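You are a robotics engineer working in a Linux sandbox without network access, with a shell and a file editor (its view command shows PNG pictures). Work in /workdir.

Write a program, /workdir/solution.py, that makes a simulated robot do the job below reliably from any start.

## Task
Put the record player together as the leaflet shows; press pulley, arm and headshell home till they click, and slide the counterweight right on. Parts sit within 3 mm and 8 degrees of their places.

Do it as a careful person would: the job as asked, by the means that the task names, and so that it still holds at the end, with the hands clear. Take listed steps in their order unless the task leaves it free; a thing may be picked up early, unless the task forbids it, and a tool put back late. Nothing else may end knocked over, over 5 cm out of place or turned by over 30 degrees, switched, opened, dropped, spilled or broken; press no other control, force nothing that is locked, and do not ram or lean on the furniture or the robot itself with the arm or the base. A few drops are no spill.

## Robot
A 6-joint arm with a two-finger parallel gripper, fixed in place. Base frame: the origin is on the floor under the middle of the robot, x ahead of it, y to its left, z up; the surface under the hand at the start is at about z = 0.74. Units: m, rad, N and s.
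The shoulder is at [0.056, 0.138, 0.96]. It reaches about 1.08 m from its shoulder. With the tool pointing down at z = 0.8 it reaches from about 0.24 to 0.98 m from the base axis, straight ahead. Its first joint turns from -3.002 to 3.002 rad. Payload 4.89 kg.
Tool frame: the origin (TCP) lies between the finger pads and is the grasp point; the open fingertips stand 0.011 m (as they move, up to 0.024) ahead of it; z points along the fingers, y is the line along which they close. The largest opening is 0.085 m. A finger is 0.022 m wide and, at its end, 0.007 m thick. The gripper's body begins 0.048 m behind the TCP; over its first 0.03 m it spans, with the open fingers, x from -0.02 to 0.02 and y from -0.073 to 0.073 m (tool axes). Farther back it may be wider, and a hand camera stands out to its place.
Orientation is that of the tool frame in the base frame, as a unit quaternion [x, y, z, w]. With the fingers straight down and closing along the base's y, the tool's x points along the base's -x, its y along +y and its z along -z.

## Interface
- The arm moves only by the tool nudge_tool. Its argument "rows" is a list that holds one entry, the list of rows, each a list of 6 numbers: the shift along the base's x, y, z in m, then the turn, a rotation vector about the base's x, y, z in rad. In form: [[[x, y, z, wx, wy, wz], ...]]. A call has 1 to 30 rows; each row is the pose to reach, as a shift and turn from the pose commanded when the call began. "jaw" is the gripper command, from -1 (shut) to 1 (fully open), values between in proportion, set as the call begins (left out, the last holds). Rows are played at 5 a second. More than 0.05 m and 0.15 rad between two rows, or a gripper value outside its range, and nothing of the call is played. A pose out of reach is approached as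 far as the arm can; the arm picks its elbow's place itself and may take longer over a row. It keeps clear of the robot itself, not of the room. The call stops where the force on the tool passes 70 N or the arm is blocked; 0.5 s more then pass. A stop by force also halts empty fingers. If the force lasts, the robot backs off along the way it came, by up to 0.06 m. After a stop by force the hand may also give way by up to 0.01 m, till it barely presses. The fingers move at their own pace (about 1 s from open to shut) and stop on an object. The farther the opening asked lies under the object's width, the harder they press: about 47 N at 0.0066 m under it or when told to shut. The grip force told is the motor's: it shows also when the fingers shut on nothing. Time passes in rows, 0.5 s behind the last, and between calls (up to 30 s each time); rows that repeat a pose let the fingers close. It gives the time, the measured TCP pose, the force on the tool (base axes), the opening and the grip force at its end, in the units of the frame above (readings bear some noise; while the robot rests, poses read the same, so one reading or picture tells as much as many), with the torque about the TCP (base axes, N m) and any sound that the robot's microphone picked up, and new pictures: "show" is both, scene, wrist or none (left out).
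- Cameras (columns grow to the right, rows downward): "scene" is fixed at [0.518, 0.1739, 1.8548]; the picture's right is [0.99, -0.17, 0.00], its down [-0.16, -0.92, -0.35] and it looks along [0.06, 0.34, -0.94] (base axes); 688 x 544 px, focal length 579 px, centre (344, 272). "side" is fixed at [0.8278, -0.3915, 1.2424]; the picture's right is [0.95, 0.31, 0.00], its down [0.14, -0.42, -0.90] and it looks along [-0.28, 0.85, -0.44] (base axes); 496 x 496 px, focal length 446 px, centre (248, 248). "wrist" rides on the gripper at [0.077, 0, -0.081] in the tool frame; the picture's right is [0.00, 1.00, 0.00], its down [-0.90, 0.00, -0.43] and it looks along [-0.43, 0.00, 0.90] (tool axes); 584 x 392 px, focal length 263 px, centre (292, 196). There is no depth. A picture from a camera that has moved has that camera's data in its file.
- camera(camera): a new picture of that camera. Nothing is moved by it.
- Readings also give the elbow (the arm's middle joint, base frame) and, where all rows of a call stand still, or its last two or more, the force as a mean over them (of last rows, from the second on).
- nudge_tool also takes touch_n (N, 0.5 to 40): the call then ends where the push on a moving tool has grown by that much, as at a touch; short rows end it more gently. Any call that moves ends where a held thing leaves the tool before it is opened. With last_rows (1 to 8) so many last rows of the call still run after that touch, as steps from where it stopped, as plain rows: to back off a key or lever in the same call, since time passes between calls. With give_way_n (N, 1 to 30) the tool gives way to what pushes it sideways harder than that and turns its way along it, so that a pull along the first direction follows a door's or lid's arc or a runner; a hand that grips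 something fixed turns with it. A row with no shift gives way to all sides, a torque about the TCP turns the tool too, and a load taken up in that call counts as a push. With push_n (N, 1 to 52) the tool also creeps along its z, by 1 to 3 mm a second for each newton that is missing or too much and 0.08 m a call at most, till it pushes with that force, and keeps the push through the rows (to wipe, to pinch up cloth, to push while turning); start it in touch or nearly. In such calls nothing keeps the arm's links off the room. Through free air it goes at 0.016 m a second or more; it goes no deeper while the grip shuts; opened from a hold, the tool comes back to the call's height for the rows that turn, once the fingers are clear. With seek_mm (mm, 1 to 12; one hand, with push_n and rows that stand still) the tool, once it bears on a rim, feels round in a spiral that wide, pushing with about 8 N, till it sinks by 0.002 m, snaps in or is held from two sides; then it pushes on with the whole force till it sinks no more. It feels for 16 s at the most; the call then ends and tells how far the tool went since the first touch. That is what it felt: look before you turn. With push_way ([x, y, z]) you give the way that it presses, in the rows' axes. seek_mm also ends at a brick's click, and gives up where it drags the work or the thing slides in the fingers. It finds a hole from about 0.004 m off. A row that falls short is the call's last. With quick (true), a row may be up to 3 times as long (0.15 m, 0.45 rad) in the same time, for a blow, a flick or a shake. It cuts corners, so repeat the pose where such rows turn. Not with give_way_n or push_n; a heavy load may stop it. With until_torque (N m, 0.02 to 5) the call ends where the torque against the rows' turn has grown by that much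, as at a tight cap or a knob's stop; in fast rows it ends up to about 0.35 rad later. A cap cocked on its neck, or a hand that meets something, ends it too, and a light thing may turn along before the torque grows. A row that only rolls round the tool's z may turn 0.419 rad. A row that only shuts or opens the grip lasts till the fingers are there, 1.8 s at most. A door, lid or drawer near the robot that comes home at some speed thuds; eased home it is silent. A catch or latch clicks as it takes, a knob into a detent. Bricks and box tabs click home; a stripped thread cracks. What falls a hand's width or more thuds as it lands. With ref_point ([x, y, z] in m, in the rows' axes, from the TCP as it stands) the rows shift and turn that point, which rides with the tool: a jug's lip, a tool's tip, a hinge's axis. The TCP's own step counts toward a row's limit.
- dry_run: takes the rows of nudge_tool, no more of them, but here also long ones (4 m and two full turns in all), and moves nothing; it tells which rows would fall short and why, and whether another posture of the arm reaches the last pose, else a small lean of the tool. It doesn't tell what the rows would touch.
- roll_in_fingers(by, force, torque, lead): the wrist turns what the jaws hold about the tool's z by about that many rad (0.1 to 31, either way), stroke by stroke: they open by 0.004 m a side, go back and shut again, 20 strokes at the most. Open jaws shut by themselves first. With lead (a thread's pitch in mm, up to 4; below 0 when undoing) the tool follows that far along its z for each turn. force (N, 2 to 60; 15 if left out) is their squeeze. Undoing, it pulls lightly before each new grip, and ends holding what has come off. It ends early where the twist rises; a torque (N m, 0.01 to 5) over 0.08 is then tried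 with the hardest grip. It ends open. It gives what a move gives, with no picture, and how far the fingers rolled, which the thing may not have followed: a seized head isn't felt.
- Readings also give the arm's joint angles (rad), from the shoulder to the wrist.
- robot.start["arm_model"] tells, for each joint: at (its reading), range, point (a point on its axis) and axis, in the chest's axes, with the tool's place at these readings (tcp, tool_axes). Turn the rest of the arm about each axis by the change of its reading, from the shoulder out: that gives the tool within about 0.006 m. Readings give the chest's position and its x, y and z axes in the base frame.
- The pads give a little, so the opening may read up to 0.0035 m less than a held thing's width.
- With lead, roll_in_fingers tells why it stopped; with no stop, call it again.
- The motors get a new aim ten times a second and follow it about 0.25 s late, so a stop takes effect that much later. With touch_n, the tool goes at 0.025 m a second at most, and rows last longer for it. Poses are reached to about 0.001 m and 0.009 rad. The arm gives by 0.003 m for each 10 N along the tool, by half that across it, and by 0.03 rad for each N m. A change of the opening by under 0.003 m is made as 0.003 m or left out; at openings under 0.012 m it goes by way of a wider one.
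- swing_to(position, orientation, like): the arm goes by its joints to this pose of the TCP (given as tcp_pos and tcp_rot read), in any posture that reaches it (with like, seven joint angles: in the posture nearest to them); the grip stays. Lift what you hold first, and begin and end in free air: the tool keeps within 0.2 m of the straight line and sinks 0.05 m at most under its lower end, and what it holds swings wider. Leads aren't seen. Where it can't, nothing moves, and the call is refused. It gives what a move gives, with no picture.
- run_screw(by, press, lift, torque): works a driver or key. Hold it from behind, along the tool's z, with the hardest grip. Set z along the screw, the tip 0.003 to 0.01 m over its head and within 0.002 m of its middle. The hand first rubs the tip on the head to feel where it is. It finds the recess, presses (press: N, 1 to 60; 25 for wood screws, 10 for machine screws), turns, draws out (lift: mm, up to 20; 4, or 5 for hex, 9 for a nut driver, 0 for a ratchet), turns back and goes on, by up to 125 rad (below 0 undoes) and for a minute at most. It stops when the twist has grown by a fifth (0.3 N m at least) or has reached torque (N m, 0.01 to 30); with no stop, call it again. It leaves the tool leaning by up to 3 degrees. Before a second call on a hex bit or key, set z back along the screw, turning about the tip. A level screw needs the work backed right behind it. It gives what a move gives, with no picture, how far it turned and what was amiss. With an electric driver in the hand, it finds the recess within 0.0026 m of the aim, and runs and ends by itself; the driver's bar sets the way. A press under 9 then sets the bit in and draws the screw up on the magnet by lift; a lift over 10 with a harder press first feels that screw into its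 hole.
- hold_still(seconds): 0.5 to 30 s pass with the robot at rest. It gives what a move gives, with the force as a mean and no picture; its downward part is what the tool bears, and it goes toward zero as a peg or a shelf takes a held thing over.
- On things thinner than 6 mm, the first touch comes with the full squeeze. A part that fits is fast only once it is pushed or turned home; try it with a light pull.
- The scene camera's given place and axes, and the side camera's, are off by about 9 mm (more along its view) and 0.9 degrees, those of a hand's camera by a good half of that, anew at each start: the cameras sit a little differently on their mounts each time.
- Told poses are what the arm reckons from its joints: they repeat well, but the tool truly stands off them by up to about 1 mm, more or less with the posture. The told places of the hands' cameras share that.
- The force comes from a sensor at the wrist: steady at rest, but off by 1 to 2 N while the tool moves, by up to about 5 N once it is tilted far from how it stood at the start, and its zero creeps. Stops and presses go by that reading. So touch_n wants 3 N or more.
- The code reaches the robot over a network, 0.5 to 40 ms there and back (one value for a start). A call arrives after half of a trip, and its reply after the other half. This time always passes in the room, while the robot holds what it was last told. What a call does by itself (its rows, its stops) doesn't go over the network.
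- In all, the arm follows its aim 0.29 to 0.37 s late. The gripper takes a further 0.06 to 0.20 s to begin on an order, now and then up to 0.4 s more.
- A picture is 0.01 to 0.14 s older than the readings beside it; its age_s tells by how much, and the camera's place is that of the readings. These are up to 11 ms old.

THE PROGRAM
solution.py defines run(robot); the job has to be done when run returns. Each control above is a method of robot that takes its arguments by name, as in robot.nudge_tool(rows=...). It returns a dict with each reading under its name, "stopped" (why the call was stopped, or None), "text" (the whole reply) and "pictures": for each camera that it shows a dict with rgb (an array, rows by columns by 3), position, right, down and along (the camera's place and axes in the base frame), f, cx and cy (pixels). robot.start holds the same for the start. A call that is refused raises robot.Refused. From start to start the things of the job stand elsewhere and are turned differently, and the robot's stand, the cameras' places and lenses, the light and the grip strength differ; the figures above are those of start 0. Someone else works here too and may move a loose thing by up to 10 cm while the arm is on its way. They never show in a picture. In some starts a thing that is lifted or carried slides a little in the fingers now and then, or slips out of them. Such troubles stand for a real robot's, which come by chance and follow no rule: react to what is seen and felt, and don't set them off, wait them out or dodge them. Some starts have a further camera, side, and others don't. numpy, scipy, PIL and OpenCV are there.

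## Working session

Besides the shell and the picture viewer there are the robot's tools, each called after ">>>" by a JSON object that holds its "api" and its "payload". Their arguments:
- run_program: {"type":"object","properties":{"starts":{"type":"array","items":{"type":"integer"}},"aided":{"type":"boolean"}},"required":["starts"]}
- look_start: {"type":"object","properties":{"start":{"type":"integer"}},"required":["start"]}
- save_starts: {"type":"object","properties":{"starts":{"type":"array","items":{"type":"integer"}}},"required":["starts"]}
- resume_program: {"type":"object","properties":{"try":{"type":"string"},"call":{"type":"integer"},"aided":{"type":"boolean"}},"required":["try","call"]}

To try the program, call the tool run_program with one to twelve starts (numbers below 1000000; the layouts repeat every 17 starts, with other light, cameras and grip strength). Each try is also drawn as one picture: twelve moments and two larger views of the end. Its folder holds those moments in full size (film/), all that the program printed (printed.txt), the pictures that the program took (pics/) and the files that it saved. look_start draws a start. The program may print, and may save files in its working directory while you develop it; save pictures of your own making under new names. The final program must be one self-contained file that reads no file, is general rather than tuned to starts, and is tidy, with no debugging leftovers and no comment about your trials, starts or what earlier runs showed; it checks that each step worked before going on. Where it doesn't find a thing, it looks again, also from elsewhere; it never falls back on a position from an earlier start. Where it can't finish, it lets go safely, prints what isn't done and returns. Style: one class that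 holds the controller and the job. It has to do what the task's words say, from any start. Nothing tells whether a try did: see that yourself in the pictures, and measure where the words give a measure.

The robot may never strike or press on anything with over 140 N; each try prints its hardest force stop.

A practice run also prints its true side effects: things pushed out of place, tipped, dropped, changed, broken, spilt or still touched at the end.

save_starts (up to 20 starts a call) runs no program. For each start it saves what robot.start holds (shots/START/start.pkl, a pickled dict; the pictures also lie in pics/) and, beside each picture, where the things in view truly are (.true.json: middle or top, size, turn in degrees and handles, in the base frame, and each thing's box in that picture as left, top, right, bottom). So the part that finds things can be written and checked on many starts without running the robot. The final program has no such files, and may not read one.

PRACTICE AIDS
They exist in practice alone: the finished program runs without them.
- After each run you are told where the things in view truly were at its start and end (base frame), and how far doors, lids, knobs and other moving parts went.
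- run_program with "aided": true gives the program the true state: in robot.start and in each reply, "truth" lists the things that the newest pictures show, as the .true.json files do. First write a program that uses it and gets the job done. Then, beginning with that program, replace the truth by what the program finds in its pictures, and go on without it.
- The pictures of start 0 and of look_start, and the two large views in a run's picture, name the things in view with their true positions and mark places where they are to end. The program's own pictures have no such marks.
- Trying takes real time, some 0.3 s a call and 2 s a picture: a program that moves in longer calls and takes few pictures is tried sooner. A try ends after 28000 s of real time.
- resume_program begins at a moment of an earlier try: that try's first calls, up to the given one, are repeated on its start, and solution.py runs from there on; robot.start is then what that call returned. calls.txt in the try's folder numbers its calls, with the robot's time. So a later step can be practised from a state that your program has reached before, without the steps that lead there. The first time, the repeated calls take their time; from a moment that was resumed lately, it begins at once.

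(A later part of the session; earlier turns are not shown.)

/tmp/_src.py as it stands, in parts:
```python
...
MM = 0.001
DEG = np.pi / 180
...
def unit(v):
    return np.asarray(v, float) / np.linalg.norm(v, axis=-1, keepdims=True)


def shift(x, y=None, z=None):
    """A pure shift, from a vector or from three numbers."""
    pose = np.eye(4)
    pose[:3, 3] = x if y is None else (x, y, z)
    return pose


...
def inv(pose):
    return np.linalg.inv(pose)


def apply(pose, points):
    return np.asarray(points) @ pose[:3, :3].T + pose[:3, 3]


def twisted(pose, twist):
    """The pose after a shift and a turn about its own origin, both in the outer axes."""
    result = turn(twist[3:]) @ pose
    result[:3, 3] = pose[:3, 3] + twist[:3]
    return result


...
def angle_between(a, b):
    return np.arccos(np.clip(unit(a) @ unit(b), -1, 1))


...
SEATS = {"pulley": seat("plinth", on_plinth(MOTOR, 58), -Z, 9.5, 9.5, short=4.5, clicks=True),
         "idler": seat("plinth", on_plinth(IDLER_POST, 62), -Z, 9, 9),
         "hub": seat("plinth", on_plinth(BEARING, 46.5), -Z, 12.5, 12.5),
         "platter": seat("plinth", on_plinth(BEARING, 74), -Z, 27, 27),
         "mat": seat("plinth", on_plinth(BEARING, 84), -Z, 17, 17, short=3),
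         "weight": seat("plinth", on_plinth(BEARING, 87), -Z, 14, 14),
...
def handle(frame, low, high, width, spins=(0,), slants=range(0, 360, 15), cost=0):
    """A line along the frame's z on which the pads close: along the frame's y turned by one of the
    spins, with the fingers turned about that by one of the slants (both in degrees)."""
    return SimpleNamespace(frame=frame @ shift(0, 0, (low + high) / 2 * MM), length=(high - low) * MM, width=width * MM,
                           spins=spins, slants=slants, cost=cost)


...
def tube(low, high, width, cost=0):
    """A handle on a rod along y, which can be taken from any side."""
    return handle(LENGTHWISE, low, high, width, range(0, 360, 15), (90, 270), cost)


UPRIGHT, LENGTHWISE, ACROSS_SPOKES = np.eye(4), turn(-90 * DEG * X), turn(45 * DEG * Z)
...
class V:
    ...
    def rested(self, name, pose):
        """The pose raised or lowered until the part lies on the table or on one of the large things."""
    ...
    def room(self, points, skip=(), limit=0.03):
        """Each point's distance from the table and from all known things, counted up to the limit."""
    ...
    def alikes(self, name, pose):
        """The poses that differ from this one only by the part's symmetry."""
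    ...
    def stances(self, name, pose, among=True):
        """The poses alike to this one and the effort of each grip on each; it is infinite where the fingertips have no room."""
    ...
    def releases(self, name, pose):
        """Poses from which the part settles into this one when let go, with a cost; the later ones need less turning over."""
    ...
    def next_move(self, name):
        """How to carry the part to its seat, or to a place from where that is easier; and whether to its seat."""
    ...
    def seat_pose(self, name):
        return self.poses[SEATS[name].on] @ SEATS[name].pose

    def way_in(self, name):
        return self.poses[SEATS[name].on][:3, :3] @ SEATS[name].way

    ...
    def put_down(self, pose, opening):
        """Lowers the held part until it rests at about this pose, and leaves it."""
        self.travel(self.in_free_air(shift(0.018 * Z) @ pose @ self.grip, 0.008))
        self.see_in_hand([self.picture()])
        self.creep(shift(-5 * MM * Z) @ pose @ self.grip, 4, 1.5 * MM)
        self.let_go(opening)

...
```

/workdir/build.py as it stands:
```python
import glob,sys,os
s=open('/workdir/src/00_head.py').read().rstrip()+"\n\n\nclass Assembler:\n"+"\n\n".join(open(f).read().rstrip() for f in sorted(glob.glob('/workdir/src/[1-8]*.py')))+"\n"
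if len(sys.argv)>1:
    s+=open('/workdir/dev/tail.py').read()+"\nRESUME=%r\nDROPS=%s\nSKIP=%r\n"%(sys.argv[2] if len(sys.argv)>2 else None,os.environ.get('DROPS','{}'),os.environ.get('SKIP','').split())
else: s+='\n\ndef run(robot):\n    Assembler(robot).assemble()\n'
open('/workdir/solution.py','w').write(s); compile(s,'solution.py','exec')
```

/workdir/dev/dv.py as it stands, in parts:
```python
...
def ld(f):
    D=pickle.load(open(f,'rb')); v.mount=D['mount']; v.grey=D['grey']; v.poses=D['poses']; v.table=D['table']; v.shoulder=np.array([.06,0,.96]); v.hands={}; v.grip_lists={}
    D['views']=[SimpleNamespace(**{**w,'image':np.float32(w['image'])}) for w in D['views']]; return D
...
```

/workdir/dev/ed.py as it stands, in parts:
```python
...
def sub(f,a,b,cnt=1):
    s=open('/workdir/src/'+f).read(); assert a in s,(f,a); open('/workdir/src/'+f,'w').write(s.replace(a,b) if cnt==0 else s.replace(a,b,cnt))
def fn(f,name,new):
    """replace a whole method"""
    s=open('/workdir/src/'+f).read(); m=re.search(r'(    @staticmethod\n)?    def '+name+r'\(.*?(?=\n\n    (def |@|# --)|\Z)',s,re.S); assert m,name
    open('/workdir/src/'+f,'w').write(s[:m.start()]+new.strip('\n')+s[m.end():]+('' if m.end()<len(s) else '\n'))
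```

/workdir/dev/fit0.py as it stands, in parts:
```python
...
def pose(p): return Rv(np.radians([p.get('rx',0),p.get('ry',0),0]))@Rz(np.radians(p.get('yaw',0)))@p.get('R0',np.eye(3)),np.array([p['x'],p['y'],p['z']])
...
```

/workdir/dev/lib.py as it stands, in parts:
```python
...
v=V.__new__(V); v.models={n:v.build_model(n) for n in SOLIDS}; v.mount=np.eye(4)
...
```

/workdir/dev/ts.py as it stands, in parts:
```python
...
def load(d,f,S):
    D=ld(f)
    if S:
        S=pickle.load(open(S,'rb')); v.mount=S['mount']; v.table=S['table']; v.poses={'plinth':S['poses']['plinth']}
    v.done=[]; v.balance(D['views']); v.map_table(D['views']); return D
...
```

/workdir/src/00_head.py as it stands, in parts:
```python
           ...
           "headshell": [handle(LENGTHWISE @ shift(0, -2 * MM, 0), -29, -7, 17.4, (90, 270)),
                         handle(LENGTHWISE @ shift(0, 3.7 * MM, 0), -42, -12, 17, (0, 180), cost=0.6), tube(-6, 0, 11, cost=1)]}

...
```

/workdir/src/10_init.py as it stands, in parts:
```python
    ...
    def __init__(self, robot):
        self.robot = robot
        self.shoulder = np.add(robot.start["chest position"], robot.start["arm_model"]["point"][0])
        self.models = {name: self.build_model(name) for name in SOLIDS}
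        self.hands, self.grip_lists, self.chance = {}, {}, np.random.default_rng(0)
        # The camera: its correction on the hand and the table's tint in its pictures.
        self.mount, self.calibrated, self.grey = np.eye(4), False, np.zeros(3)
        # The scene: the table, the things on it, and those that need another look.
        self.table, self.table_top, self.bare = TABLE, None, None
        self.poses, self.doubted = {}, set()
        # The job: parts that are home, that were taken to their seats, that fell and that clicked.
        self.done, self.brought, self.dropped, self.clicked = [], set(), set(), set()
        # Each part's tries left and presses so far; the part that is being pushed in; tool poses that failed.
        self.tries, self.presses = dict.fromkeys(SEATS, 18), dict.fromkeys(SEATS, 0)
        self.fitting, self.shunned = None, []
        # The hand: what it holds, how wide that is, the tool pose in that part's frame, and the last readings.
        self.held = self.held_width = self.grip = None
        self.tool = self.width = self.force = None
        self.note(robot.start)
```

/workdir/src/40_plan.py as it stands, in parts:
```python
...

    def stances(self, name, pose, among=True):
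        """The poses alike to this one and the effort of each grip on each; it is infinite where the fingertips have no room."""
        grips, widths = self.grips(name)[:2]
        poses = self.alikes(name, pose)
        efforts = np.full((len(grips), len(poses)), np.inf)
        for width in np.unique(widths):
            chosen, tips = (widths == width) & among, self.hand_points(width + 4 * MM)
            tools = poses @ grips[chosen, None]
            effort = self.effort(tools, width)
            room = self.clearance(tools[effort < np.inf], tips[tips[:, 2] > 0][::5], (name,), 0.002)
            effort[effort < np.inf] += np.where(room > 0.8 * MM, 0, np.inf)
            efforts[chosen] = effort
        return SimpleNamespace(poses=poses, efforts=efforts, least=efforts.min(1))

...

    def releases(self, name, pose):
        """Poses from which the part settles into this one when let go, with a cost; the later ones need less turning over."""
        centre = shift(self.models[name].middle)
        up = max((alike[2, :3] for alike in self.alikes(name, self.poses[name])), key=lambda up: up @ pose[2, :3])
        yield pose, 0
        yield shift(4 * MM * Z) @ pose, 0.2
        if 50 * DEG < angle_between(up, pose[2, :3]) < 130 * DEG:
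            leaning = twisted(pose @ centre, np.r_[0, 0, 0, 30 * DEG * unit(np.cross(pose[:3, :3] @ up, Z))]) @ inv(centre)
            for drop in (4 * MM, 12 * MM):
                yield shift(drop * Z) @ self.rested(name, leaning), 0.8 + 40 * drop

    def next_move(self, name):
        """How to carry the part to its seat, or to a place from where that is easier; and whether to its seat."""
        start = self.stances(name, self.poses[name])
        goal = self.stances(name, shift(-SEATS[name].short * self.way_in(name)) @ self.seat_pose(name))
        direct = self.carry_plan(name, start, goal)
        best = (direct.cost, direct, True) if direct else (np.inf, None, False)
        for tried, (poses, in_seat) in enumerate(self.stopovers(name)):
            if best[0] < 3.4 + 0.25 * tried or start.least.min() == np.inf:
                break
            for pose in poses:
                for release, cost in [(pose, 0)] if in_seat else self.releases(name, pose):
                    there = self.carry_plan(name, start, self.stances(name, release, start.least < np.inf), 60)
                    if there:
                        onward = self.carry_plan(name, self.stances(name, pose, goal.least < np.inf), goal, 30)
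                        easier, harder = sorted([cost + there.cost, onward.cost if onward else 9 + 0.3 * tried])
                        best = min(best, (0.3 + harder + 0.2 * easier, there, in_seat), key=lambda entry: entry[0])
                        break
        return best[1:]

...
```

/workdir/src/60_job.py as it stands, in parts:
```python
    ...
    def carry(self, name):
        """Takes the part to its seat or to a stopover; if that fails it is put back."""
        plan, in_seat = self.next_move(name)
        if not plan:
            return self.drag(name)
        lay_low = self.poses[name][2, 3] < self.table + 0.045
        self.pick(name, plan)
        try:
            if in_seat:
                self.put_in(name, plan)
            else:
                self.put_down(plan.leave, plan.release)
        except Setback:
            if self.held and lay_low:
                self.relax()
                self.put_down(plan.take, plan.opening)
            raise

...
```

```bash
cd /workdir; grep -E "plan|SETBACK|inspect|TESTDROP|NOPLAN|DRAG|stock" runs/018_start65/log.txt | cut -c1-170 | sed -n '1,70p'; ls runs/018_start65/state_*; ls runs/018_start59/state_*head*
```

```text
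#48 t141 inspect headshell 0.68 [ 527.1 -510.   758.4] up [0.0, -0.0, 1.0] truth d[-0.9 -1.  -0.6] tilt 90
#48 t141 stock [-1.   1.2  2.2  0.   0.2  0.2] 0.7401 set()
#53 t151 inspect arm 0.89 [ 743.3 -562.9  757.6] up [0.99, 0.12, -0.01] truth d[-1.7 -0.9 -0.4] tilt 90
#53 t151 plan arm grip [30. -0. 19.] b5 cost 0.6 slants 7 0 w8 o24 r24 seat 0 7s
#75 t201 inspect arm 0.87 [699.2 -22.5 749.8] up [1.0, 0.05, 0.07] truth d[-0.8 -1.5 -1.2] tilt 90
#75 t201 plan arm grip [30. -0. 21.] b4 cost 3.3 slants 25 60 w8 o14 r24 seat 1 1s
#87 t223 TESTDROP arm [644.5 -12.3 792.7]
#90 t227 SETBACK the arm slipped out of the fingers
#98 t240 inspect arm 0.87 [649.9   8.4 750. ] up [1.0, 0.05, 0.06] truth d[-1.1 -1.6 -1. ] tilt 90
#98 t240 plan arm grip [32. -0. 21.] b4 cost 3.4 slants 26 60 w8 o12 r24 seat 1 1s
#110 t269 TESTDROP arm [604.7   7.2 793.5]
#113 t273 SETBACK the arm slipped out of the fingers
#121 t285 inspect arm 0.93 [597.1 -14.7 759.1] up [0.01, 0.04, -1.0] truth d[ 0.1 -0.7 -1.9] tilt 178
#121 t285 plan arm grip [32. -0. 21.] b4 cost 2.2 slants 14 45 w8 o24 r24 seat 0 19s
#144 t347 inspect arm 0.90 [699.9 -20.  750.9] up [1.0, 0.05, 0.03] truth d[-1.1 -1.  -0.1] tilt 90
#144 t347 plan arm grip [32. -0. 21.] b4 cost 3.3 slants 28 60 w8 o14 r24 seat 1 1s
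#221 t493 inspect arm 0.98 [405.4 -35.2 835.2] up [0.0, 0.0, 1.0] truth d[-0.6 -0.2  1.2] tilt 1 misfit [0.4 0.5 0.1]
#235 t524 inspect arm 0.98 [404.7 -34.9 835.1] up [0.0, -0.0, 1.0] truth d[-0.3  0.1  1.1] tilt 0 misfit [0.4 0.3 0.8]
#241 t535 inspect counterweight 0.79 [ 680.6 -474.3  766.6] up [0.0, -1.0, 0.0] truth d[-0.4 -0.3  0.6] tilt 90
#241 t535 plan counterweight grip [-0.  0. 17.] b9 cost 0.8 slants 15 14 w30 o46 r46 seat 1 3s
#267 t601 SETBACK the place is out of reach
#274 t613 inspect counterweight 0.82 [ 680.7 -474.1  766.5] up [1.0, -0.0, 0.0] truth d[-0.3 -0.1  0.5] tilt 90
#274 t613 plan counterweight grip [-0.  0. 17.] b9 cost 0.8 slants 15 14 w30 o46 r46 seat 1 2s
#295 t664 SETBACK the counterweight slipped out of the fingers
#303 t675 inspect counterweight 0.55 [500.8 -84.6 794.6] up [-0.89, -0.31, -0.34] truth d[ 2.8 -2.6 -6.4] tilt 90
#303 t675 plan counterweight grip [-3.  0. 19.] b7 cost 0.6 slants 4 14 w30 o46 r46 seat 1 4s
#308 t688 SETBACK the counterweight is not where it was
#316 t700 inspect counterweight 0.79 [497.5 -82.2 800.3] up [-1.0, 0.0, -0.0] truth d[-0.5 -0.2 -0.7] tilt 90
#316 t700 plan counterweight grip [-0.  0. 17.] b9 cost 0.6 slants 14 14 w30 o46 r46 seat 1 3s
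#332 t730 SETBACK the place is out of reach
#344 t755 inspect counterweight 0.97 [698.7 -21.  755. ] up [1.0, 0.0, -0.0] truth d[-0.3 -1.  -0. ] tilt 90
#344 t755 plan counterweight grip [-0.  0. 19.] b7 cost 0.6 slants 14 14 w30 o46 r46 seat 1 2s
#355 t775 SETBACK the counterweight slipped out of the fingers
#363 t785 inspect counterweight 0.95 [631.7 -25.2 749.1] up [0.0, 0.0, 1.0] truth d[-0.3 -0.2  0.1] tilt 0
#363 t785 plan counterweight grip [-6.  0. 20.] b8 cost 2.6 slants 59 30 w30 o46 r46 seat 0 7s
#382 t827 inspect counterweight 0.97 [698.2 -32.6 755. ] up [1.0, -0.0, -0.0] truth d[ 0.2 -0.6 -0. ] tilt 90
#382 t827 plan counterweight grip [-0.  0. 19.] b7 cost 0.6 slants 14 14 w30 o46 r46 seat 1 1s
#405 t876 SETBACK the place is out of reach
#411 t884 inspect counterweight 0.96 [697.7 -33.9 755. ] up [1.0, -0.0, -0.0] truth d[-0.3 -0.9 -0. ] tilt 90
#411 t884 plan counterweight grip [-0.  0. 19.] b7 cost 0.6 slants 14 14 w30 o46 r46 seat 1 3s
#434 t933 SETBACK the place is out of reach
#440 t941 inspect counterweight 0.97 [696.8 -31.7 755. ] up [1.0, 0.0, -0.0] truth d[-0.2 -0.7 -0. ] tilt 90
#440 t941 plan counterweight grip [-0.  0. 19.] b7 cost 0.6 slants 14 14 w30 o46 r46 seat 1 2s
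#463 t990 SETBACK the place is out of reach
#469 t998 inspect counterweight 0.97 [696.  -30.7 755. ] up [1.0, 0.0, -0.0] truth d[ 0.  -0.7 -0. ] tilt 90
#469 t998 plan counterweight grip [-0.  0. 19.] b7 cost 0.6 slants 14 14 w30 o46 r46 seat 1 2s
#483 t1028 SETBACK the counterweight slipped out of the fingers
#491 t1039 inspect counterweight 0.87 [390.3 -85.9 794.5] up [-0.0, 0.0, 1.0] truth d[-0.7  0.1 -0.5] tilt 0
#491 t1039 plan counterweight grip [-3.  0. 20.] b8 cost 2.5 slants 60 30 w30 o46 r46 seat 0 10s
#511 t1088 inspect counterweight 0.98 [698.5 -23.5 754.9] up [1.0, 0.0, -0.0] truth d[-0.5 -0.5 -0.1] tilt 90
#511 t1088 plan counterweight grip [-0.  0. 19.] b7 cost 0.6 slants 14 14 w30 o46 r46 seat 1 1s
#534 t1137 SETBACK the place is out of reach
#540 t1145 inspect counterweight 0.97 [698.3 -21.4 755. ] up [1.0, -0.01, -0.0] truth d[-0.7 -0.4 -0. ] tilt 90
#540 t1145 plan counterweight grip [-0.  0. 19.] b7 cost 0.6 slants 14 14 w30 o46 r46 seat 1 1s
#563 t1194 SETBACK the place is out of reach
#569 t1202 inspect counterweight 0.98 [698.2 -20.9 755. ] up [1.0, -0.0, -0.0] truth d[ 0.2 -0.9 -0. ] tilt 90
#569 t1202 plan counterweight grip [-0.  0. 19.] b7 cost 0.6 slants 14 14 w30 o46 r46 seat 1 1s
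#592 t1251 SETBACK the place is out of reach
#598 t1258 inspect counterweight 0.97 [697.1 -23.4 755. ] up [1.0, 0.0, -0.0] truth d[ 0.1 -0.4 -0. ] tilt 90
#598 t1258 plan counterweight grip [-0.  0. 19.] b7 cost 0.6 slants 14 14 w30 o46 r46 seat 1 2s
#608 t1276 SETBACK the counterweight slipped out of the fingers
#616 t1286 inspect counterweight 0.16 [670.1 -30.9 755. ] up [1.0, 0.0, 0.0] truth d[15.1 -1.9  6. ] tilt 180
#628 t1310 inspect counterweight 0.92 [654.7 -29.8 749.1] up [0.0, 0.0, 1.0] truth d[-0.3 -0.8  0.1] tilt 180
#628 t1310 plan counterweight grip [-6.  0. 20.] b8 cost 2.6 slants 59 30 w30 o46 r46 seat 0 6s
#647 t1352 inspect counterweight 0.96 [699.5 -23.6 755. ] up [1.0, -0.0, -0.0] truth d[-0.5 -0.6 -0. ] tilt 90
#647 t1352 plan counterweight grip [-0.  0. 19.] b7 cost 0.6 slants 14 14 w30 o46 r46 seat 1 1s
#670 t1401 SETBACK the place is out of reach
#676 t1408 inspect counterweight 0.98 [699.9 -19.6 755. ] up [1.0, -0.01, -0.0] truth d[-0.1 -0.6 -0. ] tilt 90
#676 t1408 plan counterweight grip [-0.  0. 19.] b7 cost 0.6 slants 14 14 w30 o46 r46 seat 1 2s
#699 t1458 SETBACK the place is out of reach
runs/018_start65/state_048_arm.pk
runs/018_start65/state_070_arm.pk
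runs/018_start65/state_091_arm.pk
runs/018_start65/state_114_arm.pk
runs/018_start65/state_137_arm.pk
runs/018_start65/state_216_arm.pk
runs/018_start65/state_229_arm.pk
runs/018_start65/state_235_counterweight.pk
runs/018_start65/state_268_counterweight.pk
runs/018_start65/state_296_counterweight.pk
runs/018_start65/state_309_counterweight.pk
runs/018_start65/state_339_counterweight.pk
runs/018_start65/state_356_counterweight.pk
runs/018_start65/state_377_counterweight.pk
runs/018_start65/state_406_counterweight.pk
runs/018_start65/state_435_counterweight.pk
runs/018_start65/state_464_counterweight.pk
runs/018_start65/state_484_counterweight.pk
runs/018_start65/state_506_counterweight.pk
runs/018_start65/state_535_counterweight.pk
runs/018_start65/state_564_counterweight.pk
runs/018_start65/state_593_counterweight.pk
runs/018_start65/state_609_counterweight.pk
runs/018_start65/state_642_counterweight.pk
runs/018_start65/state_671_counterweight.pk
runs/018_start59/state_303_headshell.pk
runs/018_start59/state_322_headshell.pk
runs/018_start59/state_343_headshell.pk
runs/018_start59/state_377_headshell.pk
runs/018_start59/state_402_headshell.pk
runs/018_start59/state_425_headshell.pk
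runs/018_start59/state_448_headshell.pk
runs/018_start59/state_471_headshell.pk
runs/018_start59/state_494_headshell.pk
runs/018_start59/state_517_headshell.pk
runs/018_start59/state_540_headshell.pk
runs/018_start59/state_563_headshell.pk
runs/018_start59/state_586_headshell.pk
runs/018_start59/state_610_headshell.pk
runs/018_start59/state_630_headshell.pk
runs/018_start59/state_652_headshell.pk
runs/018_start59/state_675_headshell.pk
runs/018_start59/state_698_headshell.pk
```

```bash
cd /workdir; cat src/30_search.py
```

```text
    # ------------------------------------------------------------------ recognising

    @staticmethod
    def tints(image):
        red, green, blue = cv2.split(np.log(image + 4))
        return np.dstack([red - green, green - blue, green])

    def balance(self, views):
        """Takes the commonest greyish tint in the pictures as the table's."""
        tints = np.vstack([self.tints(view.image)[view.free & (view.image[..., 1] > 35)] for view in views])
        counts, reds, greens = np.histogram2d(tints[:, 0], tints[:, 1], 120, [(-0.25, 0.3), (-0.25, 0.35)])
        row, column = np.unravel_index(cv2.GaussianBlur(counts, (0, 0), 2).argmax(), counts.shape)
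        self.grey = np.float32([reds[row:row + 2].mean(), greens[column:column + 2].mean(), 0])

    @staticmethod
    def grain(image):
        """Each pixel's edge direction as a doubled angle, with a length that nears 1 at a clear edge."""
        logs = np.atleast_3d(np.log(image + 20))
        across, down = (np.atleast_3d(cv2.Scharr(logs, cv2.CV_32F, *order)) / 32 for order in ((1, 0), (0, 1)))
        doubled = np.dstack([(across ** 2 - down ** 2).sum(-1), 2 * (across * down).sum(-1)])
        return doubled / (np.linalg.norm(doubled, axis=-1, keepdims=True) + 0.035 ** 2)

    def interpret(self, view):
        """Adds to a view its edges and, for each pixel, how likely each material is."""
        if hasattr(view, "paints"):
            return
        table = np.float32(list(PAINTS.values()))
        offsets = (self.tints(view.image) - self.grey)[:, :, None] - table[:, :3]
        misfit = np.square(offsets[..., 0] / table[:, 3]) + np.square(offsets[..., 1] / table[:, 4])
        plain = (misfit[..., :3] < 1.5) & view.free[..., None]
        exposure = np.median(offsets[..., :3, 2][plain] if plain.sum() > 500 else offsets[..., 0, 2])
        misfit += np.square((offsets[..., 2] - exposure) / table[:, 5])
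        odds = (1 + misfit / 9) ** -6 / table[:, 3:].prod(1)
        odds /= odds.sum(-1, keepdims=True) + 0.5
        odds[..., PAINT["metal"]] += odds[..., PAINT["cream"]] + odds[..., PAINT["table"]]
        grain = self.grain(view.image)
        busy = np.minimum(1, 2.5 * cv2.GaussianBlur(np.linalg.norm(grain, axis=-1) ** 2 * view.free, (0, 0), 6))
        view.paints = np.dstack([odds, busy]) * view.free[..., None]
        view.edges = np.dstack([grain, np.ones_like(busy)]) * view.free[..., None]

    @staticmethod
    def grid(pitch, height):
        """Rows and columns of points that cover the workspace at this height."""
        return np.stack(np.meshgrid(*(np.arange(*span, pitch, dtype=np.float32) for span in WORKSPACE), [height]), -1)[:, :, 0]

    def overhead(self, views, height, pitch):
        """Materials and edges of all views, laid onto a level plane and averaged."""
        grid = self.grid(pitch, height)
        total, count = (np.zeros((*grid.shape[:2], layers), np.float32) for layers in (len(PAINT) + 2, 1))
        for view in views:
            self.interpret(view)
            eye = self.camera_pose(view)[:3, 3]
            columns, rows = np.flatnonzero(abs(grid[0, :, 0] - eye[0]) < 0.55), np.flatnonzero(abs(grid[:, 0, 1] - eye[1]) < 0.55)
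            patch = slice(rows[0], rows[-1] + 1), slice(columns[0], columns[-1] + 1)
            points = grid[patch]
            pixels = np.float32(self.project(view, points))
            paints, image, free = (cv2.remap(cv2.GaussianBlur(layer, (0, 0), pitch / (5 * MM)), pixels, None, cv2.INTER_LINEAR)
                                   for layer in (view.paints, view.image, np.float32(view.free)))
            weight = (cv2.erode(free, np.ones((3, 3))) > 0.99) * np.exp(-np.square((points - eye)[..., :2] / 0.3).sum(-1))
            total[patch] += np.dstack([paints, self.grain(image)]) * np.float32(weight[..., None])
            count[patch] += weight[..., None]
        return total / (count + 0.005)

    def map_table(self, views):
        """Notes, on a 1 cm grid, how far the table top reaches and how much bare room there is round each place."""
        bare = cv2.medianBlur(np.uint8(self.overhead(views, self.table, 0.01)[..., PAINT["table"]] > 0.25), 3)
        self.bare = 0.01 * cv2.distanceTransform(bare, cv2.DIST_L2, 3)
        _, labels, sizes, _ = cv2.connectedComponentsWithStats(np.uint8(self.bare > 0.015))
        wide = (sizes[labels, cv2.CC_STAT_AREA] > 150) & (labels > 0)
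        self.table_top = np.ones(bare.shape)
        if wide.sum() > 1500:
            hull = cv2.fillConvexPoly(0 * bare, cv2.convexHull(cv2.findNonZero(np.uint8(wide))), 1)
            self.table_top = 0.75 * cv2.dilate(hull, np.ones((9, 9))) + 0.25 * cv2.erode(hull, np.ones((5, 5)))
        self.table_top[abs(np.linalg.norm(self.grid(0.01, self.shoulder[2]) - self.shoulder, axis=-1) - 0.72) > 0.38] = 0

    def from_above(self, name, pose, pitch):
        """Weights for the overhead maps that favour this part, in this pose, on a plain background."""
        half = int(self.models[name].size / 2 / pitch) + 6
        grid = np.mgrid[-half:half + 1, -half:half + 1][::-1].reshape(2, -1).T * pitch
        eye = apply(pose, self.models[name].middle) + 100 * Z
        which = self.cast(name, apply(inv(pose), eye), np.c_[grid, np.full(len(grid), -100)] @ pose[:3, :3])[1]
        which = which.reshape(2 * half + 1, -1)
        inside = np.uint8(which >= 0)
        around = cv2.dilate(inside, np.ones((9, 9))) - cv2.dilate(inside, np.ones((3, 3)))
        weights = np.eye(len(PAINT))[[PAINT[solid.colour] for solid in SOLIDS[name]]][which] * inside[..., None]
        weights[..., PAINT["metal"]] *= 0.3
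        weights /= weights.sum()
        ground = -0.5 * weights.sum((0, 1))
        ground[PAINT["metal"]] = 0
        ground[:1 if self.models[name].size > 0.22 else 3] += 0.5
        rims = self.grain(cv2.GaussianBlur(np.float32(which + 1) * 100, (0, 0), 0.6))
        return np.float32(np.dstack([weights + ground * around[..., None] / around.sum(),
                                     rims / np.linalg.norm(rims, axis=-1).sum()]))

    def orientations(self, name, leans, step):
        """The part at each lean, turned about the vertical in steps that move its ends by about step."""
        span = 90 if name in SPOKED else 360
        for lean in leans:
            count = 1 if name in ROUND and lean % 180 == 0 else int(span * DEG * self.models[name].size / 2 / step)
            for yaw in np.arange(count) * span / count:
                yield turn(yaw * DEG * Z) @ turn(lean * DEG * Y) @ shift(-self.models[name].middle)

    def rested(self, name, pose):
        """The pose raised or lowered until the part lies on the table or on one of the large things."""
        points = apply(pose, self.models[name].skin)
        ground = np.full(len(points), self.table)
        for other in ("tray", "stand", "plinth", "platter", "mat"):
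            if other in self.poses and self.models[other].size > self.models[name].size + 0.03:
                slab, local = SOLIDS[other][0], apply(inv(self.poses[other]), points)[:, :2]
                over = np.hypot(*local.T) < slab.radius if slab.radius else (abs(local) < slab.high[:2]).all(1)
                ground[over] = np.maximum(ground[over], self.poses[other][2, 3] + slab.high[2] + (2 * MM if other == "plinth" else 0))
        return shift((ground - points[:, 2]).max() * Z) @ pose

    def proposals(self, name, views, rise=0):
        """The places at which the part, seen from above in its usual posture, fits best, with their scores."""
        model = self.models[name]
        pitch = np.clip(model.size / 55, 2.5 * MM, 8 * MM)
        poses = list(self.orientations(name, POSTURES.get(name, (0,))[:1], 3.5 * pitch))
        top = np.percentile(apply(poses[0], model.skin)[:, 2] - apply(poses[0], model.skin)[:, 2].min(), 65)
        height = self.table + (rise or (STAND if name in SPOKED else 0 if model.size > 0.22 else 0.007)) + min(top, 0.06)
        maps = cv2.split(self.overhead(views, height, pitch))
        places = self.grid(pitch, height)
        best, choice = np.zeros(maps[0].shape), np.zeros(maps[0].shape, int)
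        for index, pose in enumerate(poses):
            score = sum(cv2.filter2D(layer, -1, weights) for layer, weights in zip(maps, cv2.split(self.from_above(name, pose, pitch)))
                        if abs(weights).sum() > 0.03)
            if name == "leaflet":
                score *= self.faces_robot(pose, places)
            choice[score > best], best = index, np.maximum(score, best)
        if name != "leaflet":
            best *= cv2.resize(self.table_top, best.shape[::-1], interpolation=cv2.INTER_NEAREST)
        found = []
        while len(found) < 7 and best.max() > 0:
            row, column = np.unravel_index(best.argmax(), best.shape)
            if name == "arm" or not self.taken(places[row, column], name):
                found.append((self.rested(name, shift(places[row, column]) @ poses[choice[row, column]]), best[row, column]))
            cv2.circle(best, (int(column), int(row)), int(max(0.02, model.size / 4) / pitch), -1, -1)
        return found

    def relief(self, points, skip):
        """The height and the material of the known things' tops over these points of the table."""
        heights, paints = points[..., 2].copy(), np.full(points.shape[:-1], PAINT["table"])
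        for name, pose in self.poses.items():
            eye = apply(pose, self.models[name].middle) + 100 * Z
            near = (np.linalg.norm((points - eye)[..., :2], axis=-1) < self.models[name].size / 2) & (name != skip)
            depth, which = self.cast(name, apply(inv(pose), eye), (points[near] - eye) @ pose[:3, :3])
            tops = eye[2] - depth * (eye[2] - self.table)
            paints[near] = np.where(tops > heights[near], [PAINT[SOLIDS[name][index].colour] for index in which], paints[near])
            heights[near] = np.maximum(heights[near], tops)
        return heights, paints

    def strays(self, name, views):
        """Places at which the views show the part's colours and not the ground's, whatever its posture; with their scores."""
        points = self.grid(3 * MM, self.table)
        heights, ground = self.relief(points, name)
        points[..., 2] = heights + 6 * MM
        own = list({PAINT[solid.colour] for solid in SOLIDS[name]} - {PAINT["metal"]})
        bare, coloured, shown = np.zeros((3, *ground.shape))
        for view in views:
            self.interpret(view)
            pixels = self.project(view, points).reshape(-1, 2)
            seen = self.usable(view, pixels).reshape(ground.shape) & (np.linalg.norm(points - view.told[:3, 3], axis=-1) < 0.62)
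            column, row = np.rint(pixels[seen.ravel()]).astype(int).T
            bare[seen] += np.minimum(1, 4 * view.paints[row, column, ground[seen]])
            coloured[seen] += np.minimum(1, 3 * view.paints[row, column][:, own].sum(1))
            shown += seen
        odd = np.maximum(0, 1 - 1.3 * bare / (shown + 0.01)) * (0.6 * shown + 0.4 * coloured) / (shown + 0.5)
        odd *= np.isin(ground, [PAINT[colour] for colour in ("table", "wood", "walnut", "cork")])
        odd *= cv2.morphologyEx(heights, cv2.MORPH_GRADIENT, np.ones((3, 3))) < 4 * MM
        radius = np.clip(self.models[name].size / 4, 6 * MM, 20 * MM) / (3 * MM)
        scores, found = cv2.GaussianBlur(odd, (0, 0), 0.7 * radius) - cv2.GaussianBlur(odd, (0, 0), 2 * radius), []
        scores *= cv2.resize(self.table_top, scores.shape[::-1])
        while len(found) < 6 and scores.max() > 0.03:
            row, column = np.unravel_index(scores.argmax(), scores.shape)
            found.append((self.rested(name, shift(points[row, column] - self.models[name].middle)), 0.7 + 1.5 * scores.max()))
            cv2.circle(scores, (int(column), int(row)), int(2.5 * radius), -1, -1)
        return found

    def faces_robot(self, pose, places):
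        """Whether the leaflet, turned as in the pose, stands at these places so as to be read by the robot."""
        return unit((places - self.shoulder)[..., :2]) @ pose[:2, 1] > np.cos(30 * DEG)

    def taken(self, place, name):
        """Whether the place lies in, or right under, something that is known and that nothing lies on."""
        for other, pose in self.poses.items():
            if other not in (name, "stand"):
                which = self.cast(other, apply(inv(pose), place + Z), [-Z @ pose[:3, :3]])[1][0]
                if which >= (other in ("plinth", "tray") + SPOKED and self.models[name].size < 0.22):
                    return True
        return False

    def likeness(self, name, pose, views, shifts=np.zeros((1, 3))):
        """How well edges and colours agree with the part at the pose, for each of some small shifts."""
        model = self.models[name]
        middle = apply(pose, model.middle)
        skin = model.middle + 0.92 * (model.skin - model.middle)[np.linspace(0, len(model.skin) - 1, 90).astype(int)]
        stride = int(np.ceil(len(model.edges) / 200))
        edge_sum = edge_count = paint_sum = paint_count = shown = 1e-6
        for view in views:
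            self.interpret(view)
            slides = (self.project(view, middle + shifts) - self.project(view, middle))[:, None]
            _, pixels, normals = self.outline(name, pose, view, stride)
            eye = apply(inv(pose), self.camera_pose(view)[:3, 3])
            depth, which = self.cast(name, eye, skin - eye)
            met = apply(pose, eye + np.minimum(depth, 1)[:, None] * (skin - eye))
            which[~self.in_sight(name, pose, apply(pose, eye), met)] = -1
            if not len(pixels) or (which < 0).all():
                continue
            edges = cv2.remap(view.edges, np.float32(pixels + slides), None, cv2.INTER_LINEAR)
            edge_sum += edges[..., 0] @ (normals[:, 0] ** 2 - normals[:, 1] ** 2) + edges[..., 1] @ (2 * normals.prod(1))
            edge_count += edges[..., 2].sum(1) + edges[..., 2].mean(1) * len(model.edges) / stride / 2
            column, row = np.moveaxis(np.rint(self.project(view, apply(pose, skin[which >= 0])) + slides).astype(int), -1, 0)
            row, column = row.clip(0, view.free.shape[0] - 1), column.clip(0, view.free.shape[1] - 1)
            paints = np.array([PAINT[solid.colour] for solid in SOLIDS[name]])[which[which >= 0]]
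            weights = np.where(paints == PAINT["metal"], 0.3, 1.0)
            paint_sum += view.paints[row, column, paints] @ weights
            paint_count += view.free[row, column] @ weights
            shown += edges[..., 2].mean(1)
        return (1.2 * edge_sum / edge_count + 0.4 * paint_sum / paint_count) * np.minimum(1, shown / 1.2)

    def match(self, name, guesses, views, reach):
        """The best fit of the part near any of the guessed poses, and its likeness."""
        step = max(reach / 10, 1.5 * MM)
        shifts = np.mgrid[-reach:reach + 1e-6:step, -reach:reach + 1e-6:step, 0:1].reshape(3, -1).T
        ranked = []
        for guess in guesses:
            scores = self.likeness(name, guess, views, shifts)
            ranked.append((scores.max(), shift(shifts[scores.argmax()]) @ guess))
        ranked.sort(key=lambda entry: -entry[0])
        rise, lean = (0.005, 0.15) if name in SEATS else (1e-4, 1e-4) if self.calibrated else (0.005, 0.005)
        fits = [self.refine(name, pose, views, [0.005, 0.005, rise, lean, lean, 0.15], (4, 3, 2, 1.5, 1.5)) for _, pose in ranked[:5]]
        return max(((pose, self.likeness(name, pose, views)[0]) for pose in fits), key=lambda entry: entry[1])

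    def wiggle(self, name, pose, likeness, views):
        """Seeks a better fit of a part that may lean in any way, by tilting it to and fro."""
        model = self.models[name]
        centre, rise = shift(model.middle), model.size / 15
        shifts = np.mgrid[-8:9:2, -8:9:2, 0:1].reshape(3, -1).T * MM
        axes = [apply(turn(yaw * DEG * Z), X) for yaw in range(0, 360, 45)] + ([Z, -Z] if name not in SPOKED else [])
        for _ in range(3):
            ranked = []
            for axis, tilt, height in itertools.product(axes, (12 * DEG, 30 * DEG), (-rise / 2, 0, rise)):
                guess = twisted(pose @ centre, np.r_[height * Z, tilt * axis]) @ inv(centre)
                scores = self.likeness(name, guess, views, shifts)
                ranked.append((scores.max(), shift(shifts[scores.argmax()]) @ guess))
            reaches = np.geomspace(np.clip(50 * model.size, 3, 10), 1.5, 7)
            fits = [self.refine(name, guess, views, [0.005, 0.005, 0.01, 0.3, 0.3, 0.3], reaches)
                    for guess in [pose] + [guess for _, guess in sorted(ranked, key=lambda entry: -entry[0])[:8]]]
            best = max(((fit, self.likeness(name, fit, views)[0]) for fit in fits), key=lambda entry: entry[1])
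            if best[1] < likeness + 0.02:
                break
            pose, likeness = best
        return pose, likeness

    def rolled(self, pose, views):
        """The arm's best fit among all rolls about its tube, which change its outline but little; and that fit's likeness."""
        fits = []
        for first in range(-30, 330, 60):
            guesses = [pose @ turn(roll * DEG * Y) for roll in range(first, first + 60, 10)]
            guess = max(guesses, key=lambda guess: self.likeness("arm", guess, views)[0])
            fits.append(self.refine("arm", guess, views, [0.002, 0.002, 0.002, 0.03, 0.15, 0.03], (3, 2.5, 2, 1.5, 1.5)))
        return max(((fit, self.likeness("arm", fit, views)[0]) for fit in [pose] + fits), key=lambda entry: entry[1])

    def guesses(self, name, place):
        """Every way in which the part could lie with its middle over the place."""
        step = np.clip(self.models[name].size / 25, 5 * MM, 12 * MM)
        poses = [self.rested(name, shift(place) @ pose) for pose in self.orientations(name, POSTURES.get(name, (0,)), step)]
        if name == "leaflet":
            poses = [pose for pose in poses if self.faces_robot(pose, place)] or poses
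        if name in SPOKED:
            poses += [shift((self.table + STAND - pose[2, 3]) * Z) @ pose for pose in poses]
        return poses + [pose for pose in self.homes(name) if np.linalg.norm((apply(pose, self.models[name].middle) - place)[:2]) < 0.04]

    def dark_spots(self, points, views, radius, most):
        """Those of the points at which the views agree best on a black lump of this radius."""
        total, count = np.zeros(len(points)), np.zeros(len(points))
        for view in views:
            size = radius * view.focal / np.linalg.norm(points.mean(0) - view.told[:3, 3])
            core, around = (cv2.GaussianBlur(view.paints[..., PAINT["black"]], (0, 0), share * size) for share in (0.55, 1.6))
            pixels = self.project(view, points)
            shown = self.usable(view, pixels)
            column, row = np.rint(pixels[shown]).astype(int).T
            total[shown] += np.sqrt(np.maximum(0, core - 0.5 * around))[row, column]
            count += shown
        scores, spots = total / np.maximum(count + 0.5, 2.5), []
        for _ in range(most):
            spots.append(points[scores.argmax()])
            scores[np.linalg.norm(points - spots[-1], axis=1) < radius] = 0
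        return spots

    def spanning(self, place, views):
        """Ways in which the arm could lie, at any slope, with its housing and its socket on two black lumps near the place."""
        points = np.mgrid[-140:141:3, -140:141:3, 6:150:3].reshape(3, -1).T * MM + [place[0], place[1], self.table]
        points = points[self.room(points, ("arm",), 0.005) > 3 * MM]
        socket, span, poses = -122.7 * MM * Y, np.array([0, 122.7, -3.7]) * MM, []
        for housing in self.dark_spots(points, views, 13 * MM, 6):
            for end in self.dark_spots(points[abs(np.linalg.norm(points - housing, axis=1) - span[1]) < 9 * MM], views, 7 * MM, 4):
                pose = aligned(shift(end), unit(span), housing - end)
                poses += [pose @ turn(roll * DEG * unit(span)) @ shift(-socket) for roll in range(0, 360, 30)]
        return poses

    def homes(self, name):
        """The part's pose in its holder on the tray and, once it has been brought there, in its seat."""
        poses = [self.poses["tray"] @ HOLDERS[name]] if name in HOLDERS and "tray" in self.poses else []
        return poses + ([self.seat_pose(name)] if name in self.brought else [])

    def best_views(self, name, pose, views, most=3):
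        """The views that show most of the part, and largest."""
        points = apply(pose, self.models[name].skin[::7])
        worth = [self.usable(view, self.project(view, points)).mean() ** 2 / np.linalg.norm(view.told[:3, 3] - points.mean(0))
                 for view in views]
        return [views[index] for index in np.argsort(worth)[::-1][:most] if worth[index] > 0]

    def bore_down(self, pose, views):
        """How clearly the pictures show the pulley's bore at its foot and its groove near the top; below 0 for the reverse."""
        def shades(view, radius, angles, height):
            points = np.c_[radius * np.cos(angles), radius * np.sin(angles), np.full(len(angles), height)] * MM
            pixels = np.float32(self.project(view, apply(pose, points))[None])
            return cv2.remap(view.image[..., 1], pixels, None, cv2.INTER_LINEAR)[0] + 4

        around, evidence = np.arange(12) * 30 * DEG, 0.0
        for view, (end, groove, side) in itertools.product(views, ((0, 3.1, -1), (14, 11, 1))):
            eye = unit(apply(inv(pose), self.camera_pose(view)[:3, 3]) - end * MM * Z)
            if not self.usable(view, self.project(view, apply(pose, self.models["pulley"].skin))).all():
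                continue
            if side * eye[2] > 0.35:
                darkness = np.percentile(shades(view, 1.3, around, end), 25) / np.median(shades(view, 4.7, around, end))
                evidence += eye[2] * (min(1, darkness) - 0.72)
            if abs(eye[2]) < 0.7:
                band = [np.log(shades(view, 7, heading(eye) + np.linspace(-0.6, 0.6, 5), groove + step)).mean() for step in (-1.5, 0, 1.5)]
                evidence += 2 * side * np.dot(band, [0.5, -1, 0.5])
        return evidence

    def settled(self, name, pose, likeness, views):
        """The fit made level and laid on its support, if the pictures allow that."""
        model = self.models[name]
        centred, up = pose @ shift(model.middle), pose[2, :3]
        own = np.eye(3)[abs(up).argmax()] * np.sign(up[abs(up).argmax()])
        if name in ROUND and abs(up[2]) < 0.7:
            own = unit(up * [1, 1, 0])
        if angle_between(up, own) > 3 * DEG + 4 * MM / model.size or (name == "arm" and not own[2]):
            return pose, likeness
        level = aligned(centred, own, Z) @ shift(-model.middle)
        lying = self.rested(name, level)
        rests = abs(lying[2, 3] - level[2, 3]) < 2 * MM
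        level = self.refine(name, lying if rests else level, views, [0.002, 0.002, 5e-5 if rests else 0.002, 1e-4, 1e-4, 0.1], (2, 1.5, 1.5))
        level_likeness = self.likeness(name, level, views)[0]
        return (level, level_likeness) if level_likeness > likeness - 0.05 else (pose, likeness)
```

```bash
cd /workdir/dev; cat ed.py; cat dv.py | head -40; cat > e7.py <<'E'
from ed import *
sub('00_head','''                         handle(LENGTHWISE @ shift(0, 3.7 * MM, 0), -42, -12, 17, (0, 180), cost=0.6), tube(-6, 0, 11, cost=1)]}''',
'''                         handle(LENGTHWISE @ shift(0, 6 * MM, 0), -40, -14, 16, (90, 270), cost=0.6),
                         handle(LENGTHWISE @ shift(0, 3.7 * MM, 0), -42, -12, 17, (0, 180), cost=0.6), tube(-6, 0, 11, cost=1)]}''')
sub('40_plan','''    def stances(self, name, pose, among=True):
        """The poses alike to this one and the effort of each grip on each; it is infinite where the fingertips have no room."""''',
'''    def stances(self, name, pose, among=True, run_up=None):
        """The poses alike to this one and the effort of each grip on each, also this far off; it is infinite where the fingertips have no room."""''')
sub('40_plan','''            effort = self.effort(tools, width)
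''','''            effort = self.effort(tools, width)
            if run_up is not None:
                effort = np.maximum(effort, self.effort(shift(run_up) @ tools, width))
''')
sub('40_plan','''        goal = self.stances(name, shift(-SEATS[name].short * self.way_in(name)) @ self.seat_pose(name))
''','''        spec, way = SEATS[name], self.way_in(name)
        goal = self.stances(name, shift(-spec.short * way) @ self.seat_pose(name), run_up=-(spec.entry + 0.012) * way)
''')
fn('40_plan','releases','''    def releases(self, name, pose):
        """Poses from which the part settles into this one when let go, with a cost; the later ones need less turning over."""
        up = max((alike[2, :3] for alike in self.alikes(name, self.poses[name])), key=lambda up: up @ pose[2, :3])
        yield pose, 0
        yield shift(4 * MM * Z) @ pose, 0.2
        if 50 * DEG < angle_between(up, pose[2, :3]) < 130 * DEG:
            centre, axis = shift(self.models[name].middle), unit(np.cross(pose[:3, :3] @ up, Z))
            skin = apply(pose, self.models[name].skin)
            foot = skin[skin[:, 2] < skin[:, 2].min() + 2.5 * MM] - skin.mean(0)
            lean = min(30 * DEG, 0.7 * np.arctan2((foot @ np.cross(axis, Z)).max(), -foot[:, 2].min()))
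            leaning = twisted(pose @ centre, np.r_[0, 0, 0, lean * axis]) @ inv(centre)
            for drop in (4 * MM, 12 * MM):
                yield shift(drop * Z) @ self.rested(name, leaning), 0.8 + 40 * drop + 0.7 * self.put_downs[name]
''')
sub('10_init','''        # Each part's tries left and presses so far; the part that is being pushed in; tool poses that failed.
        self.tries, self.presses = dict.fromkeys(SEATS, 18), dict.fromkeys(SEATS, 0)
''','''        # Each part's tries left, and its presses and stopovers so far; the part that is being pushed in; tool poses that failed.
        self.tries, self.presses, self.put_downs = dict.fromkeys(SEATS, 18), dict.fromkeys(SEATS, 0), dict.fromkeys(SEATS, 0)
''')
sub('60_job','''                self.put_down(plan.leave, plan.release)
''','''                self.put_down(plan.leave, plan.release)
                self.put_downs[name] += 1
''')
E
python3 e7.py; cd ..; python3 build.py dev; cd dev; cat > t9.py <<'E'
from dv import *
import time
def show(run,st,n,d=None):
    S=pickle.load(open(glob.glob('/workdir/runs/%s/state_%s_%s.pk'%(run,st,n))[0],'rb')); vars(v).update(S); v.shunned=[]
    if d: v.poses[n]=ld(glob.glob('/workdir/runs/%s/d_%s_insp_%s.pk'%(run,d,n))[0])['items'][0][1]
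    t0=time.time(); p,i=v.next_move(n)
    if not p: print('none'); return
    print(n,'up',v.poses[n][2,:3].round(2),'->',p.leave[2,:3].round(2),'grip',(inv(p.grip)[:3,3]*1e3).round(),'b%.0f'%(p.bite*1e3),'cost %.1f slants %d %d w%.0f o%.0f r%.0f seat %d %.0fs'%(p.cost,*[np.arccos(np.clip(-(x@p.grip)[2,2],-1,1))/DEG for x in(p.take,p.leave)],p.width*1e3,p.opening*1e3,p.release*1e3,i,time.time()-t0))
if __name__=='__main__':
    show('018_start59','402','headshell','409')
    show('018_start59','343','headshell','362')
    show('018_start59','303','headshell','308')
    show('018_start65','235','counterweight','241')
    show('018_start65','356','counterweight','363')
E
export OMP_NUM_THREADS=1 OPENBLAS_NUM_THREADS=1; python3 t9.py
```

```text
import re
def sub(f,a,b,cnt=1):
    s=open('/workdir/src/'+f).read(); assert a in s,(f,a); open('/workdir/src/'+f,'w').write(s.replace(a,b) if cnt==0 else s.replace(a,b,cnt))
def fn(f,name,new):
    """replace a whole method"""
    s=open('/workdir/src/'+f).read(); m=re.search(r'(    @staticmethod\n)?    def '+name+r'\(.*?(?=\n\n    (def |@|# --)|\Z)',s,re.S); assert m,name
    open('/workdir/src/'+f,'w').write(s[:m.start()]+new.strip('\n')+s[m.end():]+('' if m.end()<len(s) else '\n'))
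from lib import *
def ld(f):
    D=pickle.load(open(f,'rb')); v.mount=D['mount']; v.grey=D['grey']; v.poses=D['poses']; v.table=D['table']; v.shoulder=np.array([.06,0,.96]); v.hands={}; v.grip_lists={}
    D['views']=[SimpleNamespace(**{**w,'image':np.float32(w['image'])}) for w in D['views']]; return D
if __name__=='__main__':
    run=glob.glob('/workdir/runs/'+sys.argv[1]+'*')[0]; size=int(sys.argv[2]); ims=[];lab=[]
    for pat in sys.argv[3:]:
      for f in sorted(glob.glob(run+'/d_'+pat+'*.pk')):
        D=ld(f)
        for w in D['views']:
            w.image[~w.free]=w.image[~w.free]*[.8,.8,1]+[0,0,18]
            if D['items']: n,P=D['items'][0]; ims.append(crop(w,apply(P,v.models[n].middle),v.models[n].size*.55+.012,size,D['items']))
            else: ims.append(cv2.resize(gam(w.image),(size,size*392//584),interpolation=cv2.INTER_AREA))
            lab.append(f.split('/')[-1][2:-3][:16])
    mont(ims,'/workdir/dev/a.png',min(len(ims),1500//size),1,lab)
headshell up [-0.  0. -1.] -> [-0.    0.87 -0.5 ] grip [18.  0. 20.] b2 cost 2.7 slants 0 60 w17 o33 r33 seat 0 3s
headshell up [-0. -0. -1.] -> [-0.    0.87 -0.5 ] grip [-23.  -0.  14.] b5 cost 2.4 slants 15 45 w17 o33 r33 seat 0 5s
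headshell up [-0.04 -0.01  1.  ] -> [0. 0. 1.] grip [-18.   0.  20.] b7 cost 0.2 slants 2 0 w17 o33 r33 seat 1 2s
counterweight up [ 0. -1.  0.] -> [ 1. -0. -0.] grip [-0.  0. 17.] b9 cost 0.8 slants 15 14 w30 o46 r46 seat 1 3s
counterweight up [0. 0. 1.] -> [1. 0. 0.] grip [-6.  0. 20.] b8 cost 2.6 slants 59 30 w30 o46 r46 seat 0 8sTraceback (most recent call last):
  File "/workdir/dev/e7.py", line 2, in <module>
    sub('00_head','''                         handle(LENGTHWISE @ shift(0, 3.7 * MM, 0), -42, -12, 17, (0, 180), cost=0.6), tube(-6, 0, 11, cost=1)]}''',
    ~~~^^^^^^^^^^^^^^^^^^^^^^^^^^^^^^^^^^^^^^^^^^^^^^^^^^^^^^^^^^^^^^^^^^^^^^^^^^^^^^^^^^^^^^^^^^^^^^^^^^^^^^^^^^^^^^^^^^^^^^^^^^^^^^^^^^^^^^^^^^^^^^^^^^
    '''                         handle(LENGTHWISE @ shift(0, 6 * MM, 0), -40, -14, 16, (90, 270), cost=0.6),
    ^^^^^^^^^^^^^^^^^^^^^^^^^^^^^^^^^^^^^^^^^^^^^^^^^^^^^^^^^^^^^^^^^^^^^^^^^^^^^^^^^^^^^^^^^^^^^^^^^^^^^^^^
                             handle(LENGTHWISE @ shift(0, 3.7 * MM, 0), -42, -12, 17, (0, 180), cost=0.6), tube(-6, 0, 11, cost=1)]}''')
                             ^^^^^^^^^^^^^^^^^^^^^^^^^^^^^^^^^^^^^^^^^^^^^^^^^^^^^^^^^^^^^^^^^^^^^^^^^^^^^^^^^^^^^^^^^^^^^^^^^^^^^^^^^^^
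  File "/workdir/dev/ed.py", line 3, in sub
    s=open('/workdir/src/'+f).read(); assert a in s,(f,a); open('/workdir/src/'+f,'w').write(s.replace(a,b) if cnt==0 else s.replace(a,b,cnt))
      ~~~~^^^^^^^^^^^^^^^^^^^
FileNotFoundError: [Errno 2] No such file or directory: '/workdir/src/00_head'
```

```bash
cd /workdir/dev; sed -i "s#open('/workdir/src/'+f#open('/workdir/src/'+f.replace('.py','')+'.py'#g" ed.py; python3 e7.py; cd ..; python3 build.py dev; cd dev; export OMP_NUM_THREADS=1 OPENBLAS_NUM_THREADS=1; cat lib.py | head -20; python3 t9.py
```

```text
import sys,glob,pickle,time; sys.path.insert(0,'/workdir/dev')
import os
_src=open('/workdir/src/00_head.py').read()+"\n\nclass V:\n"+"\n".join(open(f).read() for f in sorted(glob.glob('/workdir/src/[1-8]*.py')))
open('/tmp/_src.py','w').write(_src)
exec(compile(_src,'/tmp/_src.py','exec'))
np.set_printoptions(precision=2,suppress=True,linewidth=170)
from mont import mont
FM=np.zeros((392,584),np.uint8)
cv2.fillPoly(FM,[np.array([(0,290),(110,280),(160,220),(210,220),(212,280),(180,355),(405,355),(365,280),(365,220),(420,220),(470,280),(584,290),(584,392),(0,392)])],1)
FM[:4]=1;FM[:,:4]=1;FM[:,-4:]=1
TN={'plinth':'walnut plinth','tray':'parts board','pulley':'motor pulley','idler':'idler wheel','hub':'spindle hub','platter':'spoked platter','mat':'cork mat','weight':'spindle weight','arm':'pickup arm','counterweight':'counterweight','headshell':'headshell','leaflet':'record player leaflet','stand':'peg stand'}
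v=V.__new__(V); v.models={n:v.build_model(n) for n in SOLIDS}; v.mount=np.eye(4)
def mk(f):
    q=pickle.load(open(f,'rb')); T=shift(q['position']); T[:3,:3]=Rotation.from_matrix(np.array([q['right'],q['down'],q['along']]).T).as_matrix()
    return SimpleNamespace(told=T,slack=np.zeros(3),focal=q['f'],centre=np.array([q['cx']-.5,q['cy']-.5]),image=cv2.GaussianBlur(q['rgb'].astype(np.float32),(0,0),.6),free=FM==0,q=q,name=f.split('/')[-1][6:-4])
def tpose(n,T):
    t=T.get(TN[n])
    if t is None: return
    c=np.array(t['centre']); Rr=turn(t['yaw']*DEG*Z)
    if n=='counterweight': return shift(c)@Rr@turn(-90*DEG*X)
headshell up [-0.  0. -1.] -> [0. 1. 0.] grip [26. -0. 13.] b9 cost 3.0 slants 29 59 w16 o32 r32 seat 0 4sTraceback (most recent call last):
  File "/workdir/dev/t9.py", line 11, in <module>
    show('018_start59','343','headshell','362')
    ~~~~^^^^^^^^^^^^^^^^^^^^^^^^^^^^^^^^^^^^^^^
  File "/workdir/dev/t9.py", line 6, in show
    t0=time.time(); p,i=v.next_move(n)
                        ~~~~~~~~~~~^^^
  File "/tmp/_src.py", line 1090, in next_move
    for release, cost in [(pose, 0)] if in_seat else self.releases(name, pose):
                         ^^^^^^^^^^^^^^^^^^^^^^^^^^^^^^^^^^^^^^^^^^^^^^^^^^^^^
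  File "/tmp/_src.py", line 1077, in releases
    yield shift(drop * Z) @ self.rested(name, leaning), 0.8 + 40 * drop + 0.7 * self.put_downs[name]
                                                                                ^^^^^^^^^^^^^^
AttributeError: 'V' object has no attribute 'put_downs'. Did you mean: 'put_down'?
```

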